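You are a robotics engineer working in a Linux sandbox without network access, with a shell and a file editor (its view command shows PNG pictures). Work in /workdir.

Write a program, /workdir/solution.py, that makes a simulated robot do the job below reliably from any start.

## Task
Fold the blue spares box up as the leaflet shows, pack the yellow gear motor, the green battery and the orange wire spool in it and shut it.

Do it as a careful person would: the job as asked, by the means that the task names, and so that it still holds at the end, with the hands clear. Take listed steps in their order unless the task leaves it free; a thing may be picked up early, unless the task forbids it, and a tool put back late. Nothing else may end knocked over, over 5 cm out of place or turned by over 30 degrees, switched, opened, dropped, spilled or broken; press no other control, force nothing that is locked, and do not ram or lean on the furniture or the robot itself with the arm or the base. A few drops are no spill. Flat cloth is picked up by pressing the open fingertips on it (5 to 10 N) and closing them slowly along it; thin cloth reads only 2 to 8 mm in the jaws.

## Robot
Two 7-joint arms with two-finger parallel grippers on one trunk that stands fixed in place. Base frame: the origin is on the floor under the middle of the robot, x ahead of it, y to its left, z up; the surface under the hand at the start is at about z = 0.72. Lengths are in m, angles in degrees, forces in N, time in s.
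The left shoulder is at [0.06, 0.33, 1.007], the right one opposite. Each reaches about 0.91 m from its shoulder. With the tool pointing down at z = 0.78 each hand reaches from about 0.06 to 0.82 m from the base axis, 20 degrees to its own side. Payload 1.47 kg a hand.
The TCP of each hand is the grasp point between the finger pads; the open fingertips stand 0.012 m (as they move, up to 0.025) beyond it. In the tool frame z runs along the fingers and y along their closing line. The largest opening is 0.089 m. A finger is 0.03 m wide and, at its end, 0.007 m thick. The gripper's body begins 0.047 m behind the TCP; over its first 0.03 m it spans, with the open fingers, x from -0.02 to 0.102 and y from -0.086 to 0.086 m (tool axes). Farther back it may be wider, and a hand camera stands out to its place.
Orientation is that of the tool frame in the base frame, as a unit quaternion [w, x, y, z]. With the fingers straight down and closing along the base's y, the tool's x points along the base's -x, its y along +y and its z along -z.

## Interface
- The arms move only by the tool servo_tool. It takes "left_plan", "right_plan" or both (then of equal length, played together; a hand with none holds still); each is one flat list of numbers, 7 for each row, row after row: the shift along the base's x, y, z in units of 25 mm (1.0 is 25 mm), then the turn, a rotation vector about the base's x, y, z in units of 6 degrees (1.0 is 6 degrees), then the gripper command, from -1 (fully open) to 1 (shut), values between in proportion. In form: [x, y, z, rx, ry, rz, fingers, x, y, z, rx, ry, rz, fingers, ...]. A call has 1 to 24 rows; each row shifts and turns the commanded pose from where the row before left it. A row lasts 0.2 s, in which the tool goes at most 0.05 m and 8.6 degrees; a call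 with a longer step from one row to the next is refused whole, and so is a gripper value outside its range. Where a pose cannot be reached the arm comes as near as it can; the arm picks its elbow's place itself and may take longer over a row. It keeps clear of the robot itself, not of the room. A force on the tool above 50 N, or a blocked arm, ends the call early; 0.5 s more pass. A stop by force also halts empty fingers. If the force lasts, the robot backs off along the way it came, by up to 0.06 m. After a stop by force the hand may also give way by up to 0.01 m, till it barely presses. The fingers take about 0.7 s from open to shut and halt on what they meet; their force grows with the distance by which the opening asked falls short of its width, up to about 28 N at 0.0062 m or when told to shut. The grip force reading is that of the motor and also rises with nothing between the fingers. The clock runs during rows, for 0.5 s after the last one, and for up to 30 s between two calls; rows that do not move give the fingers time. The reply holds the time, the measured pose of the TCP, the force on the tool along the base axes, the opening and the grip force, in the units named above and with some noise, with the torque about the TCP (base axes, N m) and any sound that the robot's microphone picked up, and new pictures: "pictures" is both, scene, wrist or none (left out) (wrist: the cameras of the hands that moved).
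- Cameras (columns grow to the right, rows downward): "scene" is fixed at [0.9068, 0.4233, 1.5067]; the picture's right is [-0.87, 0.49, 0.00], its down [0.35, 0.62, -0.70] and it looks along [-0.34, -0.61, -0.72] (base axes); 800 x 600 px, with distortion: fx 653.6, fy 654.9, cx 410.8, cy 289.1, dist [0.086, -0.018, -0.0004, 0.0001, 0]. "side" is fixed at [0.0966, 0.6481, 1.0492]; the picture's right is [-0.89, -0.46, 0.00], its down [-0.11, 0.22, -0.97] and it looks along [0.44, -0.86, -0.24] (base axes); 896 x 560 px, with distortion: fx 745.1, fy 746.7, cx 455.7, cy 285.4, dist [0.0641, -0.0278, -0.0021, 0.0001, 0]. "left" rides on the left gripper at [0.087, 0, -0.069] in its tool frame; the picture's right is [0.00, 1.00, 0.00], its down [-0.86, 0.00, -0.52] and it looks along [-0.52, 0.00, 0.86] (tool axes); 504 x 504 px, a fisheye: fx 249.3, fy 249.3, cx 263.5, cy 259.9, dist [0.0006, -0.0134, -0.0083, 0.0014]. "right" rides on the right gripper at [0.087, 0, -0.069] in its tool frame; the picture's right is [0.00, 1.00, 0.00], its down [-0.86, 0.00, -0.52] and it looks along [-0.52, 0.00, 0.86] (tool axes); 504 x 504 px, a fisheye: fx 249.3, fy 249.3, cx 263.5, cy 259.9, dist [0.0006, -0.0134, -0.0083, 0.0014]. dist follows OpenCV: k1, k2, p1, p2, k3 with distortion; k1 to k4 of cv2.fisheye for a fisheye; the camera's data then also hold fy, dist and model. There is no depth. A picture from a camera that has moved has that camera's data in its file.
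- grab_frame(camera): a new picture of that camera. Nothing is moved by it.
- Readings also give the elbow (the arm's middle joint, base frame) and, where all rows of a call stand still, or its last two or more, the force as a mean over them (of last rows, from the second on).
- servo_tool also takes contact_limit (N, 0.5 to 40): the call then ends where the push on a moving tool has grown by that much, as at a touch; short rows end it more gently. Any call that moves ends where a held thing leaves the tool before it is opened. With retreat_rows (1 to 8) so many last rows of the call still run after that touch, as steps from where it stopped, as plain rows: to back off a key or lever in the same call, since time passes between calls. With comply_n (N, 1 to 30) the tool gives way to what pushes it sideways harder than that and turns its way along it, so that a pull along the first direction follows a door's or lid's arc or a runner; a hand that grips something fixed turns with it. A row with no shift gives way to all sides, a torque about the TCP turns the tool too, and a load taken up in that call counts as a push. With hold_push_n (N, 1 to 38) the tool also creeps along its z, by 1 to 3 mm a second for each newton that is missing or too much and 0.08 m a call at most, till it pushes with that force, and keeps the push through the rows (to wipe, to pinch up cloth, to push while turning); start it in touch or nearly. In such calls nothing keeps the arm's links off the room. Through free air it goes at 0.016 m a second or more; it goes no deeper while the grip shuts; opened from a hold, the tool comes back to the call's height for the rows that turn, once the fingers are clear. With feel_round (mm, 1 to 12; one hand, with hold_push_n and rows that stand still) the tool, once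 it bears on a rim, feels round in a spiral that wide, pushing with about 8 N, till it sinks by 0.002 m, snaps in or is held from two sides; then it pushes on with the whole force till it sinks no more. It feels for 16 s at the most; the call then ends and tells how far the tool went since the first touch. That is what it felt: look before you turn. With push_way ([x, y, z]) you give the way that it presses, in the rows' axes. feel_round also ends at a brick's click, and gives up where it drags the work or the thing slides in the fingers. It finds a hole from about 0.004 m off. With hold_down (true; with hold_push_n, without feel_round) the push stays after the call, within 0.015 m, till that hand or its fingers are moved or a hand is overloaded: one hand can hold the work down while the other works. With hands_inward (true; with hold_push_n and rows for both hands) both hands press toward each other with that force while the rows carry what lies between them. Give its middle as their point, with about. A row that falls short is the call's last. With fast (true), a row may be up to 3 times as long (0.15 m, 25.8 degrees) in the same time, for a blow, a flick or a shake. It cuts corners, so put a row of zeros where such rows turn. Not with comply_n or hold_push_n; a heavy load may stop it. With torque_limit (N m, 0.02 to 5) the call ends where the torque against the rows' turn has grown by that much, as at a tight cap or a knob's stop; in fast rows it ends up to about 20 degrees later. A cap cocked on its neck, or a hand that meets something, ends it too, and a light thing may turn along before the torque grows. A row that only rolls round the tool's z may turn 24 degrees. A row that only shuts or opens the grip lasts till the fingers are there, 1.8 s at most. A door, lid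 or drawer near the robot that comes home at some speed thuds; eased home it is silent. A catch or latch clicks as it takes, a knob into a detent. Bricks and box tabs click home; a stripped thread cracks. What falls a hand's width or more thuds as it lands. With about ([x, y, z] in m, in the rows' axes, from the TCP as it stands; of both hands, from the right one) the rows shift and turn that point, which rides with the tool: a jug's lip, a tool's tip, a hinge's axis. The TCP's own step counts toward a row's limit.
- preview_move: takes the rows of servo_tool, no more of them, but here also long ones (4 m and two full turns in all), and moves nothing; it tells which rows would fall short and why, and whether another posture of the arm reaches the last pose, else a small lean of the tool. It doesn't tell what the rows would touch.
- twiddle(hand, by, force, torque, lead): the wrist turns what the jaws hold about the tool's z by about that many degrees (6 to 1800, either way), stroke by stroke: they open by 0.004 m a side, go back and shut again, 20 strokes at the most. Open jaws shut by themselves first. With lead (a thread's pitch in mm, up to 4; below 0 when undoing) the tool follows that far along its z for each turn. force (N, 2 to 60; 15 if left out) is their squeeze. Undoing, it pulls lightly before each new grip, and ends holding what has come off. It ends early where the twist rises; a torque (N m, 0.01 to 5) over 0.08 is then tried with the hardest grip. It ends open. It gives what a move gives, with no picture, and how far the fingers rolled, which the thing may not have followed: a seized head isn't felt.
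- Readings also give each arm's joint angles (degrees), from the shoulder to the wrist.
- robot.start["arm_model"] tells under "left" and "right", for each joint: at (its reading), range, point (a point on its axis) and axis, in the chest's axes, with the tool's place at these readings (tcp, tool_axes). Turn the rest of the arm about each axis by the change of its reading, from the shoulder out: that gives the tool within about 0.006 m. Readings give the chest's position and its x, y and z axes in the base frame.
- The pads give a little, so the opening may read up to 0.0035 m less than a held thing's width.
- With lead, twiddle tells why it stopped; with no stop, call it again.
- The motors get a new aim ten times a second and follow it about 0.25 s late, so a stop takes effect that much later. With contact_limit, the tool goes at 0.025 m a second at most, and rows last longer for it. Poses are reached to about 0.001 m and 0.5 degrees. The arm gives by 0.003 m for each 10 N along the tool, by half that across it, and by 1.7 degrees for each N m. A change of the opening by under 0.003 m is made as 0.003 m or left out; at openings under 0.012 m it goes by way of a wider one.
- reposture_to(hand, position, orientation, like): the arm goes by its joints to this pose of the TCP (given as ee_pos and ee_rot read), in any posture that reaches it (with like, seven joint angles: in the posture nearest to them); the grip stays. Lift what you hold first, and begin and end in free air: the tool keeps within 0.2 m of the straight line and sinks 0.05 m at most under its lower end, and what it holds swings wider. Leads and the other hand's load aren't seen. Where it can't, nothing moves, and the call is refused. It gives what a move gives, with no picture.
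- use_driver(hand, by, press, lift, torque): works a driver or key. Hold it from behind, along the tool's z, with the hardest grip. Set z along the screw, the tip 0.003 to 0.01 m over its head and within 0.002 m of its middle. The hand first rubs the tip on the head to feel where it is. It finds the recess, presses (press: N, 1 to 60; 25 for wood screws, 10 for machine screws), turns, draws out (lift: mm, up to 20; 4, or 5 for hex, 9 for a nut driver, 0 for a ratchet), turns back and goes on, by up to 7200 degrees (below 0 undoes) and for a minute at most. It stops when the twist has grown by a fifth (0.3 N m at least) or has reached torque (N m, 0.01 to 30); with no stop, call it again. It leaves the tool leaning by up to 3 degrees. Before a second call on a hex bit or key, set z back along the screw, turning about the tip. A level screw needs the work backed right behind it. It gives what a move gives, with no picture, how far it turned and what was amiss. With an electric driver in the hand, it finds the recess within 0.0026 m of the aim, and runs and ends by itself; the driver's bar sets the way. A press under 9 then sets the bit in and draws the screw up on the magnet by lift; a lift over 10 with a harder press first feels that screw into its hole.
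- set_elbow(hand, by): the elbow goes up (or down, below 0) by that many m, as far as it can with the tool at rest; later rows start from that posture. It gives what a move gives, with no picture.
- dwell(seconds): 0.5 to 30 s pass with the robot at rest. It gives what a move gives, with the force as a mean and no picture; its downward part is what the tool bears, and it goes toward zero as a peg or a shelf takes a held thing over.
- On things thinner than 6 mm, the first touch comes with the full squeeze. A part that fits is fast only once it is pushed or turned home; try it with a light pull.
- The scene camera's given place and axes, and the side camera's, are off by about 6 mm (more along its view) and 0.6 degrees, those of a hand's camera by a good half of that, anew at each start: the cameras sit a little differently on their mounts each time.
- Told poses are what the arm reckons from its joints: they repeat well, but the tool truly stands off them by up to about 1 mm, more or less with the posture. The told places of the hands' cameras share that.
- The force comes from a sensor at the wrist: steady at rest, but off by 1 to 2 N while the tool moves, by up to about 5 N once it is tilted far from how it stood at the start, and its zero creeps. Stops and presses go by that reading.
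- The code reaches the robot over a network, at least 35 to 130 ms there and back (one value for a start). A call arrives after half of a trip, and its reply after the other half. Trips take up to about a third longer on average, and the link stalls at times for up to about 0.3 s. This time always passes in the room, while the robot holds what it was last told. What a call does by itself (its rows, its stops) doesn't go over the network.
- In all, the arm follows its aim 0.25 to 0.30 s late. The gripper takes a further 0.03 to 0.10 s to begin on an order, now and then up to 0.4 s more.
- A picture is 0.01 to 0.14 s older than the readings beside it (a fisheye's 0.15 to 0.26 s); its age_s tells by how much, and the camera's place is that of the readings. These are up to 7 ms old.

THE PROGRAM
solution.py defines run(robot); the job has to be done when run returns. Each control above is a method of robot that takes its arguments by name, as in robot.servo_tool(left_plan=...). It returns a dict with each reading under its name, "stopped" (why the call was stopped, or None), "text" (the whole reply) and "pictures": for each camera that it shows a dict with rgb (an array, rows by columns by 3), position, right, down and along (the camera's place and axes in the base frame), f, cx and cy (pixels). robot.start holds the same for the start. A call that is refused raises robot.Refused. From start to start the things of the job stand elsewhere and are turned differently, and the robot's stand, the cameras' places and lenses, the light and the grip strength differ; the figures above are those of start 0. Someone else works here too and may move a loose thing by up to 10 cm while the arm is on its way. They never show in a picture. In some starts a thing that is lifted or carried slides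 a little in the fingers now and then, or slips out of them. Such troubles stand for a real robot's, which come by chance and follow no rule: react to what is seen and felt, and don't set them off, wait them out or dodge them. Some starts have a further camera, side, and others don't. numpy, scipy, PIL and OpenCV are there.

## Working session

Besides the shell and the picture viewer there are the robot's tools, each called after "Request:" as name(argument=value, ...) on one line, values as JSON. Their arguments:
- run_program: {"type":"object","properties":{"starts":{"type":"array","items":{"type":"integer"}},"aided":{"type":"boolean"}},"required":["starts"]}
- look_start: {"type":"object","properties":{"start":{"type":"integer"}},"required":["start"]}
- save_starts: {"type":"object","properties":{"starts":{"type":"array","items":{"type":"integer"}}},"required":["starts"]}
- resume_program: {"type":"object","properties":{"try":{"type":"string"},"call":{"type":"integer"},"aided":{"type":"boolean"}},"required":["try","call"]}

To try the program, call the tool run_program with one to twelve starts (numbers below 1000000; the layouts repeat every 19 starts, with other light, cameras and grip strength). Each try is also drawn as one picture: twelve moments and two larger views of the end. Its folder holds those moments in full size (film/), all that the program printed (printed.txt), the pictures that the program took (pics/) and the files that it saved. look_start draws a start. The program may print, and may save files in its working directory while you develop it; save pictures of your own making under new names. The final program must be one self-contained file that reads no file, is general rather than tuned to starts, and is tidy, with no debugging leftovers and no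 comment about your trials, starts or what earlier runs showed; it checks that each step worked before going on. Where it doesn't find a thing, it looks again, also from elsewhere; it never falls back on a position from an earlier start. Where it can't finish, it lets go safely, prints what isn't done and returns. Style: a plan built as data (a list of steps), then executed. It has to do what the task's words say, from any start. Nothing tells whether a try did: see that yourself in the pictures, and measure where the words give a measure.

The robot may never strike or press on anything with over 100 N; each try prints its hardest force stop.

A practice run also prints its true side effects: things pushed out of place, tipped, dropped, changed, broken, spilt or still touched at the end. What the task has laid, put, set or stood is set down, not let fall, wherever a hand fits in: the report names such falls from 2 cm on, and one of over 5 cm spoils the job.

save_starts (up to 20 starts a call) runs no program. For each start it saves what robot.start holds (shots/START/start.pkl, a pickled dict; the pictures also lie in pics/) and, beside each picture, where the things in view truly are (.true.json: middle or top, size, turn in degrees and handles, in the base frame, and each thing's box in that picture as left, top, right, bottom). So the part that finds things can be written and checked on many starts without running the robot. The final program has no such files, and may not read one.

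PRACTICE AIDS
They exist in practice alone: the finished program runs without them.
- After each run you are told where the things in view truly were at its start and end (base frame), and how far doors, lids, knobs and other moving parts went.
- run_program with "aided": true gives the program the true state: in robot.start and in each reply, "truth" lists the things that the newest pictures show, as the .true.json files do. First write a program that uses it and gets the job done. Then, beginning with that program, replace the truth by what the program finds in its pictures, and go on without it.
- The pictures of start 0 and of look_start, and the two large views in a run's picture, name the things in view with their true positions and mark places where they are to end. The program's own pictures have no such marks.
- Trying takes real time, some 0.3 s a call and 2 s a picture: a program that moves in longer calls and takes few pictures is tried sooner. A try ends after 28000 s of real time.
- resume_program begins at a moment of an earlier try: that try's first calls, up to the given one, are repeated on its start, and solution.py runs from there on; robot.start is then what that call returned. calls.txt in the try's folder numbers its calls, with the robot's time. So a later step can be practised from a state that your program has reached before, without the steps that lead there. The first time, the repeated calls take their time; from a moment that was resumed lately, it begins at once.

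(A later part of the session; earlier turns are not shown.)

```bash
cd /workdir; for d in runs/055_*; do echo "== $d $(grep -c slide $d/log.txt) slides, $(tail -1 $d/log.txt)"; grep "PRINT\|!!\|REFUSED\|Error" $d/log.txt | cut -c1-150; done
```

```text
== runs/055_start1 7 slides,  556   992 END real 1786
  79   129 PRINT fold the left side: the left side stands at 7 degrees
 378   668 PRINT roll the front wall over and lock it: the fingers slipped off the edge of the flap
 495   884 PRINT fold the back wall up: the back wall stands at -2 degrees
 538   962 PRINT fold the back wall up: the back wall stands at -4 degrees
 547   975 PRINT fold the back wall up: the box is not where it was
 556   992 PRINT fold the back wall up: the box is not where it was
 556   992 PRINT Stopped because the box is not where it was. Not done: fold the back wall up; lay the lid back; fold the right wing; fold the left wi
== runs/055_start10 5 slides,  408   703 END real 1185
 347   591 PRINT roll the front wall over and lock it: the inner wall does not go home
 398   681 PRINT roll the front wall over and lock it: the edge of the flap was not felt
 399   681 REFUSED reposture_to it found no way there; nothing moved
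 403   692 PRINT roll the front wall over and lock it: reposture_to was refused: it found no way there; nothing moved
 404   692 REFUSED reposture_to it found no way there; nothing moved
 408   703 PRINT roll the front wall over and lock it: reposture_to was refused: it found no way there; nothing moved
 408   703 PRINT Stopped because reposture_to was refused: it found no way there; nothing moved. Not done: roll the front wall over and lock it; fold 
== runs/055_start13 6 slides,  655  1120 END real 1926
 403   686 PRINT fold the back wall up: the fingers slipped off the edge of the flap
 588  1017 PRINT fold the tuck: the tuck stands at 78 degrees
 614  1061    !! stopped in row 4 (right hand): the arm was blocked (hand on something outside); the commanded pose is now the measured one
 621  1067 PRINT fold the tuck: the right arm was stopped: stopped in row 4 (right hand): the arm was blocked (hand on something outside); the command
 631  1086    !! stopped in row 4 (right hand): the arm was blocked (hand on something outside); the commanded pose is now the measured one
 638  1092 PRINT fold the tuck: the right arm was stopped: stopped in row 4 (right hand): the arm was blocked (hand on something outside); the command
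 648  1112    !! stopped in row 4 (right hand): the arm was blocked (hand on something outside); the commanded pose is now the measured one
 655  1120 PRINT fold the tuck: the right arm was stopped: stopped in row 4 (right hand): the arm was blocked (hand on something outside); the command
 655  1120 PRINT Stopped because the right arm was stopped: stopped in row 4 (right hand): the arm was blocked (hand on something outside); the comman
== runs/055_start14 6 slides,  892  1582 END real 2779
 346   600 PRINT roll the front wall over and lock it: the fingers slipped off the edge of the flap
 441   761 PRINT fold the back wall up: the fingers slipped off the edge of the flap
 725  1274 PRINT pack the yellow gear motor: the part does not come to rest where it should
 804  1415 PRINT pack the orange wire spool: the orange wire spool is not where it was
 826  1447 PRINT pack the orange wire spool: the orange wire spool is not where it was
== runs/055_start15 3 slides,  396   667 END real 1135
 291   496    !! stopped in row 21 (left hand): the force on the tool passed its limit at 58 N (the readings are from after the stop); the commanded p
 300   505 PRINT roll the front wall over and lock it: the left arm was stopped: stopped in row 21 (left hand): the force on the tool passed its limit
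 352   589 PRINT roll the front wall over and lock it: the edge of the flap was not felt
 388   652 PRINT roll the front wall over and lock it: the edge of the flap was not felt
 396   667 PRINT roll the front wall over and lock it: the box is not where it was
 396   667 PRINT Stopped because the box is not where it was. Not done: roll the front wall over and lock it; fold the back wall up; lay the lid back;
== runs/055_start16 5 slides,  831  1486 END real 2508
  69   104    !! stopped in row 9 (left hand): the force on the tool passed its limit at 50 N (the readings are from after the stop); the commanded po
  78   115 PRINT fold the right side: the left arm was stopped: stopped in row 9 (left hand): the force on the tool passed its limit at 50 N (the read
 397   698 PRINT fold the back wall up: the fingers slipped off the edge of the flap
 440   777 PRINT fold the back wall up: the back wall stands at -1 degrees
 765  1386 PRINT pack the orange wire spool: the orange wire spool is not where it was
 787  1418 PRINT pack the orange wire spool: the orange wire spool is not where it was
 809  1451 PRINT pack the orange wire spool: the orange wire spool is not where it was
 831  1486 PRINT pack the orange wire spool: the orange wire spool is not where it was
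 831  1486 PRINT Stopped because the orange wire spool is not where it was. Not done: pack the orange wire spool; shut the lid
== runs/055_start17 5 slides,  474   830 END real 1412
  69   104    !! stopped in row 9 (right hand): the force on the tool passed its limit at 50 N (the readings are from after the stop); the commanded p
  78   114 PRINT fold the left side: the right arm was stopped: stopped in row 9 (right hand): the force on the tool passed its limit at 50 N (the rea
 360   622    !! stopped in row 4 (right hand): the arm was blocked; the commanded pose is now the measured one
 369   634 PRINT roll the front wall over and lock it: the right arm was stopped: stopped in row 4 (right hand): the arm was blocked; the commanded po
 404   700 PRINT roll the front wall over and lock it: the edge of the flap was not felt
 439   767 PRINT roll the front wall over and lock it: the edge of the flap was not felt
 474   830 PRINT roll the front wall over and lock it: the edge of the flap was not felt
 474   830 PRINT Stopped because the edge of the flap was not felt. Not done: roll the front wall over and lock it; fold the back wall up; lay the lid
== runs/055_start3 4 slides,  157   235 END real 437
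  80   127 PRINT fold the left side: the left side stands at 23 degrees
  91   143 REFUSED reposture_to it found no way there; nothing moved
  98   149 PRINT fold the left side: reposture_to was refused: it found no way there; nothing moved
 109   165 REFUSED reposture_to it found no way there; nothing moved
 116   171 PRINT fold the left side: reposture_to was refused: it found no way there; nothing moved
 148   223    !! stopped in row 3 (left hand): the force on the tool passed its limit at 52 N (the readings are from after the stop) (hand on the othe
 157   235 PRINT fold the left side: the left arm was stopped: stopped in row 3 (left hand): the force on the tool passed its limit at 52 N (the readi
 157   235 PRINT Stopped because the left arm was stopped: stopped in row 3 (left hand): the force on the tool passed its limit at 52 N (the readings 
== runs/055_start4 4 slides,  425   752 END real 1261
 309   542    !! stopped in row 19 (right hand): the force on the tool passed its limit at 55 N (the readings are from after the stop); the commanded 
 318   555 PRINT roll the front wall over and lock it: the right arm was stopped: stopped in row 19 (right hand): the force on the tool passed its lim
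 353   621 PRINT roll the front wall over and lock it: the edge of the flap was not felt
 389   686 PRINT roll the front wall over and lock it: the edge of the flap was not felt
 425   752 PRINT roll the front wall over and lock it: the edge of the flap was not felt
 425   752 PRINT Stopped because the edge of the flap was not felt. Not done: roll the front wall over and lock it; fold the back wall up; lay the lid
== runs/055_start6 2 slides,  810  1369 END real 2474
  77   108 PRINT fold the right side: the fingers slipped off the edge of the flap
 422   710 PRINT fold the back wall up: the fingers slipped off the edge of the flap
 523   888 PRINT fold the right wing: the fingers slipped off the edge of the flap
 746  1267 PRINT pack the orange wire spool: the orange wire spool is not where it was
 768  1302 PRINT pack the orange wire spool: the orange wire spool is not where it was
 788  1332 PRINT pack the orange wire spool: the orange wire spool is not where it was
 810  1369 PRINT pack the orange wire spool: the orange wire spool is not where it was
 810  1369 PRINT Stopped because the orange wire spool is not where it was. Not done: pack the orange wire spool; shut the lid
== runs/055_start7 7 slides,  818  1454 END real 2429
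 135   226 PRINT fold the left side: the left side stands at 18 degrees
 754  1355 PRINT pack the orange wire spool: the orange wire spool is not where it was
 775  1388 PRINT pack the orange wire spool: the orange wire spool is not where it was
 797  1422 PRINT pack the orange wire spool: the orange wire spool is not where it was
 818  1454 PRINT pack the orange wire spool: the orange wire spool is not where it was
 818  1454 PRINT Stopped because the orange wire spool is not where it was. Not done: pack the orange wire spool; shut the lid
== runs/055_start9 4 slides,  812  1474 END real 2595
 668  1214    !! stopped in row 21 (right hand): the held thing left the tool; the commanded pose is now the measured one
 683  1233 PRINT pack the orange wire spool: the right arm was stopped: stopped in row 21 (right hand): the held thing left the tool; the commanded po
 697  1259    !! stopped in row 5 (right hand): the held thing left the tool; the commanded pose is now the measured one
 712  1277 PRINT pack the orange wire spool: the right arm was stopped: stopped in row 5 (right hand): the held thing left the tool; the commanded pos
 774  1390 PRINT shut the lid: the tuck does not go in
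```

```bash
cd /workdir && ls && wc -l src/*.py
```

```text
build.sh
dev
last.sh
pics
runs
shots
solution.py
src
start0
tmp.png
tools_sum.py
   83 src/a_geometry.py
   79 src/b_blank.py
  284 src/c_vision.py
  155 src/d_arms.py
  137 src/e_choosing.py
  210 src/f_job.py
  223 src/g_folding.py
  144 src/h_packing.py
   86 src/i_plan.py
 1401 total
```

```bash
cd /workdir && cat src/a_geometry.py src/b_blank.py src/c_vision.py
```

```text
"""Fold the blue spares box, pack the three parts into it and shut it.

Lengths are in mm and angles in degrees. A pose is a 4x4 matrix; a hand's pose is that of the
middle of its shut fingertips, with z along the fingers and x toward its camera.
"""
import itertools
import re
from dataclasses import dataclass, field
from functools import partial

import cv2
import numpy as np
from scipy import ndimage
from scipy.spatial.transform import Rotation


class Setback(Exception):
    """A step did not go as it should."""


# ---------------------------------------------------------------- geometry

X, Y, Z = np.eye(3)
SAME = np.eye(4)
MIRROR_X = np.diag([-1.0, 1, 1, 1])
MIRROR_Y = np.diag([1.0, -1, 1, 1])
HALF_TURN = MIRROR_X @ MIRROR_Y
inv = np.linalg.inv


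def cos(degrees):
    return np.cos(np.radians(degrees))


def sin(degrees):
    return np.sin(np.radians(degrees))


def bearing(x, y):
    return np.degrees(np.arctan2(y, x))


def wrap(degrees):
    return (degrees + 180) % 360 - 180


def norm(v):
    return np.linalg.norm(v, axis=-1)


def unit(v):
    return v / (norm(v)[..., None] + 1e-12)


def dot(a, b):
    return (a * b).sum(-1)


def shift(x=0.0, y=0.0, z=0.0):
    pose = np.eye(4)
    pose[:3, 3] = x, y, z
    return pose


def turn(axis, degrees=1.0, about=(0, 0, 0)):
    pose = np.eye(4)
    pose[:3, :3] = Rotation.from_rotvec(np.multiply(axis, degrees), degrees=True).as_matrix()
    pose[:3, 3] = about - pose[:3, :3] @ about
    return pose


def carry(pose, points):
    """The points moved by a pose, or by each of a stack of poses."""
    return points @ np.swapaxes(pose[..., :3, :3], -1, -2) + pose[..., None, :3, 3]


def tool(at, camera=0, lean=0, toward=0, corner=0):
    """Fingers down with the camera on the bearing `camera` and the wrist leaning `toward` a bearing.

    The point of the fingertips that is `corner` along the tool's x lies `at` the given place.
    """
    down = np.diag([1.0, -1, -1, 1])
    return shift(*at) @ turn(Z, toward) @ turn(Y, lean) @ turn(Z, camera - toward) @ down @ shift(-corner)


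# ---------------------------------------------------------------- the box

CARD = 3.0
WALL = 44.0


def both_halves(half):
    return half + [(-x, y) for x, y in half[::-1]]


def left_and_right(name, parent, crease, outward, outline):
    return {f'{side} {name}': (parent.format(side), (sign * crease[0], crease[1]), 90 - sign * (90 - outward),
                               [(sign * x, y) for x, y in outline])
            for side, sign in (('right', 1), ('left', -1))}


# The flat blank, with the origin under the middle of its base and y toward the lid. For each panel:
# the panel that it hangs on, a point on its crease, the bearing in which it lies from there, and its outline.
PANELS = {
    'base': (None, (0, 0), 0, both_halves([(81.5, -61.5), (81.5, 61.5)])),
    **left_and_right('side', 'base', (81.5, 0), 0, [(81.5, -58.3), (121.5, -58.3), (121.5, 58.3), (81.5, 58.3)]),
    **left_and_right('front ear', '{} side', (81.5, -58.3), -90,
                     [(84.5, -58.3), (84.5, -108.5), (109.7, -108.5), (119.5, -88.5), (119.5, -58.3)]),
    **left_and_right('back ear', '{} side', (81.5, 58.3), 90,
                     [(84.5, 58.3), (84.5, 108.5), (109.7, 108.5), (119.5, 88.5), (119.5, 58.3)]),
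    'front wall': ('base', (0, -61.5), -90, both_halves([(81.5, -61.5), (81.5, -102.5)])),
    'wall top': ('front wall', (0, -102.5), -90, both_halves([(78, -102.5), (78, -109.2)])),
    'inner wall': ('wall top', (0, -109.2), -90,
                   both_halves([(77.7, -109.2), (75.5, -145.7), (62, -145.7), (60, -148.5), (30, -148.5), (28, -145.7)])),
    'back wall': ('base', (0, 61.5), 90, both_halves([(80.5, 61.5), (80.5, 102.6)])),
    'lid': ('back wall', (0, 102.6), 90, both_halves([(77, 102.6), (77, 217)])),
    **left_and_right('wing', 'lid', (77, 159.4), 0,
                     [(77, 110.5), (91, 118), (102, 131), (109, 148), (109, 198), (77, 211)]),
    'tuck': ('lid', (0, 215.5), 90, both_halves([(71.5, 215.5), (60.5, 249.7)])),
}


def panel_poses(shape):
    """Where each panel is, for the crease angles in `shape` (flat where it has none)."""
    poses = {None: SAME}
    for name, (parent, crease, outward, _) in PANELS.items():
        poses[name] = poses[parent] @ turn((sin(outward), -cos(outward), 0), shape.get(name, 0), (*crease, CARD / 2))
    return np.array([poses[name] for name in PANELS])


def trace(outline):
    """Points along a polygon, each with the direction of its edge."""
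    corners, points = np.array(outline, float), []
    for a, b in zip(corners, np.roll(corners, -1, 0)):
        count = int(norm(b - a) / 5) + 1
        points += [(*(a + (b - a) * (k + 0.5) / count), *unit(b - a)) for k in range(count)]
    return np.array(points)


def sample_blank():
    """Points along the panels' outlines and points spread over the panels, each after its panel's index."""
    rim, faces = [], []
    for index, (_, _, _, outline) in enumerate(PANELS.values()):
        corners = np.float32(outline)
        rim += [(index, *point) for point in trace(outline)]
        grid = [np.linspace(low + 2, high - 2, int((high - low) / 16) + 2) for low, high in zip(corners.min(0), corners.max(0))]
        faces += [(index, *point) for point in itertools.product(*grid)
                  if cv2.pointPolygonTest(corners, np.float32(point), False) >= 0]
    return np.array(rim), np.array(faces)


RIM, FACES = sample_blank()


def folded(shape, samples, height=CARD / 2):
    """The samples of the flat blank, at a height in the card, where they lie in a folded shape."""
    flat = np.c_[samples[:, 1:3], np.broadcast_to(height, len(samples)), np.ones(len(samples))]
    return np.einsum('nij,nj->ni', panel_poses(shape)[samples[:, 0].astype(int)], flat)[:, :3]


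def hover_height(shape):
    return max(110, folded(shape, RIM)[:, 2].max() + 45)


# ---------------------------------------------------------------- seeing

TABLE_COLOUR = np.float32([190, 159, 113])
CELL = 5.0
GRID_X, GRID_Y = np.arange(100, 950, CELL), np.arange(-650, 750, CELL)


def grid_at(height):
    return np.stack(np.broadcast_arrays(GRID_X[:, None], GRID_Y, height), -1)


def cells(points):
    """Indices into a map of the table."""
    return tuple(np.clip((points[..., k] - axis[0]) / CELL + 0.5, 0, len(axis) - 1).astype(int)
                 for k, axis in enumerate((GRID_X, GRID_Y)))


class Camera:
    """What is learnt about a camera: how it sits off its told place, and its colour cast."""

    def __init__(self):
        self.mount = SAME
        self.gain = None


class View:
    """One picture."""

    def __init__(self, camera, picture):
        self.camera, self.lens = camera, picture
        self.told = shift(*1000 * np.array(picture['position']))
        self.told[:3, :3] = np.transpose([picture['right'], picture['down'], picture['along']])
        rgb = picture['rgb'].astype(np.float32) + 6
        if camera.gain is None:
            camera.gain = TABLE_COLOUR / np.median(rgb[(rgb[..., 2] < 0.74 * rgb[..., 0]) & (rgb[..., 0] > 90)], 0)
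        self.rgb = cv2.GaussianBlur(rgb * camera.gain, (0, 0), 0.7)
        red, _, blue = np.moveaxis(self.rgb, -1, 0)
        self.tint = blue - red
        self.card = (blue > 1.42 * red) & (blue > 32)
        self.bare = (blue < 0.72 * red) & (red > 40)

    def pixels(self, points, mount=None):
        pose = self.told @ (self.camera.mount if mount is None else mount)
        x, y, z = np.moveaxis((points - pose[:3, 3]) @ pose[:3, :3], -1, 0)
        k = self.lens['dist']
        if self.lens['model'] == 'fisheye':
            off = np.hypot(x, y) + 1e-9
            angle = np.minimum(np.arctan2(off, z), 1.5)
            scale = angle * np.polyval([*k[3::-1], 1], angle ** 2) / off
            u, v = x * scale, y * scale
        else:
            x, y = (np.clip(w / np.maximum(z, 1), -1.2, 1.2) for w in (x, y))
            square = x * x + y * y
            scale = np.polyval([k[4], k[1], k[0], 1], square)
            u = x * scale + 2 * k[2] * x * y + k[3] * (square + 2 * x * x)
            v = y * scale + 2 * k[3] * x * y + k[2] * (square + 2 * y * y)
        return np.stack([self.lens['f'] * u + self.lens['cx'], self.lens['fy'] * v + self.lens['cy']], -1)

    def shows(self, look):
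        return look(*np.moveaxis(self.rgb, -1, 0))

    def read(self, image, points):
        return sample(image, self.pixels(points))

    def overlap(self, place, shape):
        """How many more pixels of card than of table the model covers."""
        rim = np.int32(np.rint(self.pixels(carry(place, folded(shape, RIM)))))
        mask = np.zeros(self.card.shape, np.uint8)
        for index in range(len(PANELS)):
            cv2.fillPoly(mask, [rim[RIM[:, 0] == index]], 1)
        return int(self.card[mask > 0].sum()) - int(self.bare[mask > 0].sum())

    def silhouette(self, place, shape):
        """The rim samples that should show against the table: which, on what face, their pixels and outward normals."""
        panels, panel = place @ panel_poses(shape), RIM[:, 0].astype(int)
        face = (dot(self.told[:3, 3] - panels[:, :3, 3], panels[:, :3, 2]) > CARD / 2)[panel].astype(int)
        spot = self.pixels(carry(place, folded(shape, RIM, CARD * face)))
        ahead = self.pixels(carry(place, folded(shape, np.c_[panel, RIM[:, 1:3] + RIM[:, 3:5]], CARD * face))) - spot
        mask = np.zeros(np.multiply(self.card.shape, 3), np.uint8)
        for index in range(len(PANELS)):
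            cv2.fillPoly(mask, [np.int32(np.rint(3 * spot[panel == index]))], 1)
        which = np.tile(np.arange(len(RIM)), 2)
        normal = np.concatenate([unit(ahead)[:, ::-1] * signs for signs in ((1, -1), (-1, 1))])
        inside = sample(mask, 3 * (spot[which] + np.array([-2.5, 1, 2.5, 4, 6])[:, None, None] * normal)) > 0.5
        keep = inside[0] & ~inside[1:].any(0) & (norm(ahead)[which] > 0.3 * np.median(norm(ahead)))
        return which[keep], face[which[keep]], spot[which[keep]], normal[keep]

    def edges(self, spot, normal, reach):
        """How far along each normal the card gives way to the table (nan where not), and where the picture says otherwise."""
        steps = np.arange(-reach - 2.5, reach + 3, 0.5)
        line = spot[:, None] + steps[:, None] * normal[:, None]
        tint, card, bare = (sample(image, line) for image in (self.tint, self.card, self.bare))
        bend = tint[:, 5:-5] - (tint[:, :-10] + tint[:, 10:]) / 2
        edge = (bend[:, :-1] > 0) & (bend[:, 1:] <= 0) & (card[:, :-11] > 0.5) & (bare[:, 11:] > 0.5)
        offset = np.where(edge, steps[5:-6] + 0.5 * bend[:, :-1] / (np.abs(np.diff(bend)) + 1e-6), np.inf)
        offset = np.take_along_axis(offset, np.abs(offset).argmin(1)[:, None], 1)[:, 0]
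        middle = len(steps) // 2
        return np.where(edge.any(1), offset, np.nan), (bare[:, middle - 5] > 0.5) | (card[:, middle + 5] > 0.5)


def sample(image, pixels):
    if not pixels.size:
        return np.zeros(pixels.shape[:-1] + image.shape[2:])
    return cv2.remap(image if image.dtype == np.uint8 else np.float32(image), np.float32(pixels), None, cv2.INTER_LINEAR)


def agreement(views, place, shape):
    """How many points of the model's outline the pictures bear out, and how many they speak against."""
    counts = np.zeros(2)
    for view in views:
        offset, against = view.edges(*view.silhouette(place, shape)[2:], 2)
        counts += np.isfinite(offset).sum(), (against & np.isnan(offset)).sum()
    return counts


def fit(views, place, shape, creases=(), cameras=(), reaches=(10, 6, 4, 2, 2)):
    """Bring the model's outline onto the pictures' by moving the box and the named creases.

    With `cameras`, their mounts are found as well.
    """
    spread = np.r_[30, 30, 10, [8] * len(creases),
                   [4, 4, 4, 0.4, 0.4, 0.4] * len(cameras), [0.7] * 3 * len(views) * bool(cameras)]

    def model(values):
        own, angles, mounts, drifts = np.split(values, np.cumsum([3, len(creases), 6 * len(cameras)]))
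        return (place @ shift(*own[:2]) @ turn(Z, own[2]),
                {**shape, **{name: shape.get(name, 0) + change for name, change in zip(creases, angles)}},
                {camera: shift(*mount[:3]) @ turn(mount[3:]) for camera, mount in zip(cameras, mounts.reshape(-1, 6))},
                dict(zip(views, drifts.reshape(-1, 3))))

    def misses(values, matches):
        at, angles, mounts, drifts = model(values)
        faces = carry(at, np.array([folded(angles, RIM, height) for height in (0, CARD)]))
        return np.concatenate([dot(view.pixels(faces[face, which] + drifts.get(view, 0), mounts.get(view.camera)) - seen, normal)
                               for view, which, face, seen, normal in matches])

    values = np.zeros(len(spread))
    for reach in reaches:
        matches = []
        for view in views:
            which, face, spot, normal = view.silhouette(*model(values)[:2])
            offset = view.edges(spot, normal, reach)[0]
            found = np.isfinite(offset)
            matches.append((view, which[found], face[found], (spot + offset[:, None] * normal)[found], normal[found]))
        miss = misses(values, matches)
        slopes = np.transpose([(misses(values + 0.01 * nudge, matches) - miss) / 0.01 for nudge in np.eye(len(values))])
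        change = np.zeros(len(values))
        for _ in range(4):
            weighted = slopes.T / (1 + ((miss + slopes @ change) * 4 / reach) ** 2)
            change = -np.linalg.solve(weighted @ slopes + np.diag(spread ** -2.0), weighted @ miss + values / spread ** 2)
        values = values + change
        for camera, mount in model(values)[2].items():
            camera.mount = mount
    return model(values)[:2]


def search(views, shape, table, turns):
    """Where on the table, at one of the turns, a box of this shape covers the most card and the least wood."""
    points = folded(shape, FACES)
    levels, level = np.unique(np.rint(points[:, 2] / 10), return_inverse=True)
    votes = np.array([sum(view.read(view.card - 2.0 * view.bare, grid_at(table + 10 * height)) for view in views)
                      for height in levels])
    votes = np.pad(votes, ((0, 0), (60, 60), (60, 60)))
    best = []
    for degrees in turns:
        offsets = np.int32(np.rint(carry(turn(Z, degrees), points)[:, :2] / CELL)) + 60
        score = sum(votes[k, i:i + len(GRID_X), j:j + len(GRID_Y)] for k, (i, j) in zip(level, offsets))
        i, j = np.unravel_index(score.argmax(), score.shape)
        best.append((score[i, j], GRID_X[i], GRID_Y[j], degrees))
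    _, x, y, degrees = max(best)
    return shift(x, y, table) @ turn(Z, degrees)


def yellow(red, green, blue):
    return (green > 0.91 * red) & (green < 1.12 * red) & (blue < 0.76 * green) & (green > 50)


def green(red, green, blue):
    return (green > 1.2 * red) & (green > 1.15 * blue) & (green > 30)


def orange(red, green, blue):
    return (green < 0.66 * red) & (blue < 0.55 * red) & (red > 50)


def pale(red, green, blue):
    return 8 * np.log(blue)


def oblong(left, right, near, far):
    return trace([(left, near), (right, near), (right, far), (left, far)])


@dataclass
class Part:
    """A part lies with its length along y. Its marks are patches: how each looks, at which heights, and its outline."""
    colour: object
    length: float
    height: float
    marks: list
    contrast: float = 0.33
    grips: tuple = (0, 180)


PARTS = {
    'yellow gear motor': Part(yellow, 61, 22, [(yellow, (7, 25), oblong(-9.5, 9.5, -30.5, 17.5)),
                                               (pale, (15,), np.r_[oblong(11, 18, -23, -17), oblong(-18, -11, -23, -17)][::2])]),
    'green battery': Part(green, 68, 19, [(green, (5, 22), oblong(-18.5, 18.5, -34, 34))]),
    'orange wire spool': Part(orange, 48, 28, [(pale, (32,), trace([(24 * cos(a), 24 * sin(a)) for a in range(0, 360, 10)]))],
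                              0.85, range(0, 360, 30)),
}


def spot_part(views, part, table, within):
    """Roughly where on the map's cells `within` a part's colour shows, or None."""
    grid = grid_at(table + 4 + part.height / 2)
    votes = sum(np.minimum(ndimage.gaussian_filter(view.read(view.shows(part.colour), grid), 3), 0.25) for view in views) * within
    if votes.max() < 0.04:
        return None
    peaks, _ = ndimage.label(votes > 0.7 * votes.max())
    return grid[peaks == peaks.flat[votes.argmax()]].mean(0) * (1, 1, 0) + table * Z


def find_part(view, part, near):
    """The pose of a part that lies within 150 mm of a point of the table, or None."""
    grid = near + np.stack(np.broadcast_arrays(np.arange(400), np.arange(400)[:, None], 0), -1) - (200, 200, 0)
    patches = [(ndimage.gaussian_filter(np.min([view.read(view.shows(look), grid + height * Z) for height in heights], 0), 1.2),
                [np.vstack([rim[:, :2] + rim[:, :1:-1] * (-off, off) for off in offs]) for offs in ((1.3, 3), (-1.3, -3))]) for look, heights, rim in part.marks]

    def best_spot(spots, degrees):
        spin = turn(Z, degrees)[:2, :2]
        steps = [np.subtract(*(sample(image, spots[:, None] + points @ spin.T) for points in pair)) for image, pair in patches]
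        contrast = np.clip(np.hstack(steps), -1, 1).mean(1)
        return contrast.max(), *spots[contrast.argmax()], degrees

    x, y, degrees = 200, 200, 0
    for shifts, turns in ((np.arange(-150, 151, 3), np.arange(0, 360, 7.5)), (np.arange(-4, 4.1, 0.5), np.arange(-8, 9))):
        spots = np.array(list(itertools.product(x + shifts, y + shifts)))
        contrast, x, y, degrees = max(best_spot(spots, angle) for angle in degrees + turns)
    return shift(*near + (x - 200, y - 200, 0)) @ turn(Z, degrees) if contrast > part.contrast else None


class Room:
    """What stands on the table beside the box: the tray, the leaflet that leans away behind it, the table's edges and the wall."""

    LOW, LEVEL = 36, 10

    def __init__(self, views, place):
        self.table = place[2, 3]
        grid = grid_at(self.table)
        wood = seen = shine = 0
        for view in views:
            red, green, _ = np.moveaxis(view.rgb, -1, 0)
            lit = view.rgb.max(-1) > 45
            lit[430:] &= view.lens['model'] != 'fisheye'
            plain = lit & view.bare & (green > 0.78 * red) & (green < 0.92 * red)
            wood, seen, shine = (total + view.read(image, grid) for total, image in ((wood, plain), (seen, lit), (shine, plain * red)))
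        rise = np.diff(ndimage.gaussian_filter1d(np.percentile(shine / (seen + 0.01), 60, axis=1), 1), prepend=0)
        self.edge = GRID_X[np.argmax(rise * (GRID_X < place[0, 3]) * (GRID_X > 150))]
        blank = np.zeros(grid.shape[:2], bool)
        blank[cells(carry(place, folded({}, np.r_[RIM[:, :3], FACES])))] = True
        blank = ndimage.binary_dilation(ndimage.binary_closing(blank, iterations=3), iterations=1)
        taken = ndimage.binary_opening((wood < 0.4 * seen + 0.01) & ~blank, iterations=2, border_value=1) | (grid[..., 0] < self.edge)
        sides = GRID_Y[np.mean(taken[GRID_X > self.edge], 0) < 0.85][[0, -1]]
        self.wall = sides[0]
        self.top = (grid[..., 0] > self.edge) & (GRID_Y > sides[0] + 20) & (GRID_Y < sides[1] - 20)
        self.parts = {name: spot_part(views, part, self.table, self.top & (grid[..., 0] < 800)) for name, part in PARTS.items()}
        tray = np.any([norm(grid - at) < 100 for at in self.parts.values() if at is not None] + [~self.top], 0)
        tall = ndimage.binary_opening(taken & ~tray, iterations=3)
        foot = np.where(tall.any(0), GRID_X[tall.argmax(0)], np.inf)
        foot = ndimage.grey_erosion(np.minimum(foot, 2000), structure=-0.4 * CELL * np.abs(np.arange(-16, 17)))
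        height = np.clip(1.4 * (grid[..., 0] - foot) + self.LEVEL, 0, 330) * tall
        solid = height[..., None] > self.LEVEL * np.arange(45)
        self.to_tall = ndimage.distance_transform_edt(~solid, (CELL, CELL, self.LEVEL)) if solid.any() else solid + 999.0
        self.free, self.open = (CELL * (ndimage.distance_transform_edt(~mask) - ndimage.distance_transform_edt(mask))
                                for mask in (taken, taken & self.top | (grid[..., 0] < 185)))

    def clearance(self, points, plan):
        """How far the points are from the leaflet and from low things, by the map `free` (of bare table) or `open`."""
        height = points[..., 2] - self.table
        tall = self.to_tall[(*cells(points), np.clip(height / self.LEVEL + 0.5, 0, 44).astype(int))]
        return np.minimum(tall, np.maximum(plan[cells(points)], height - self.LOW))
```

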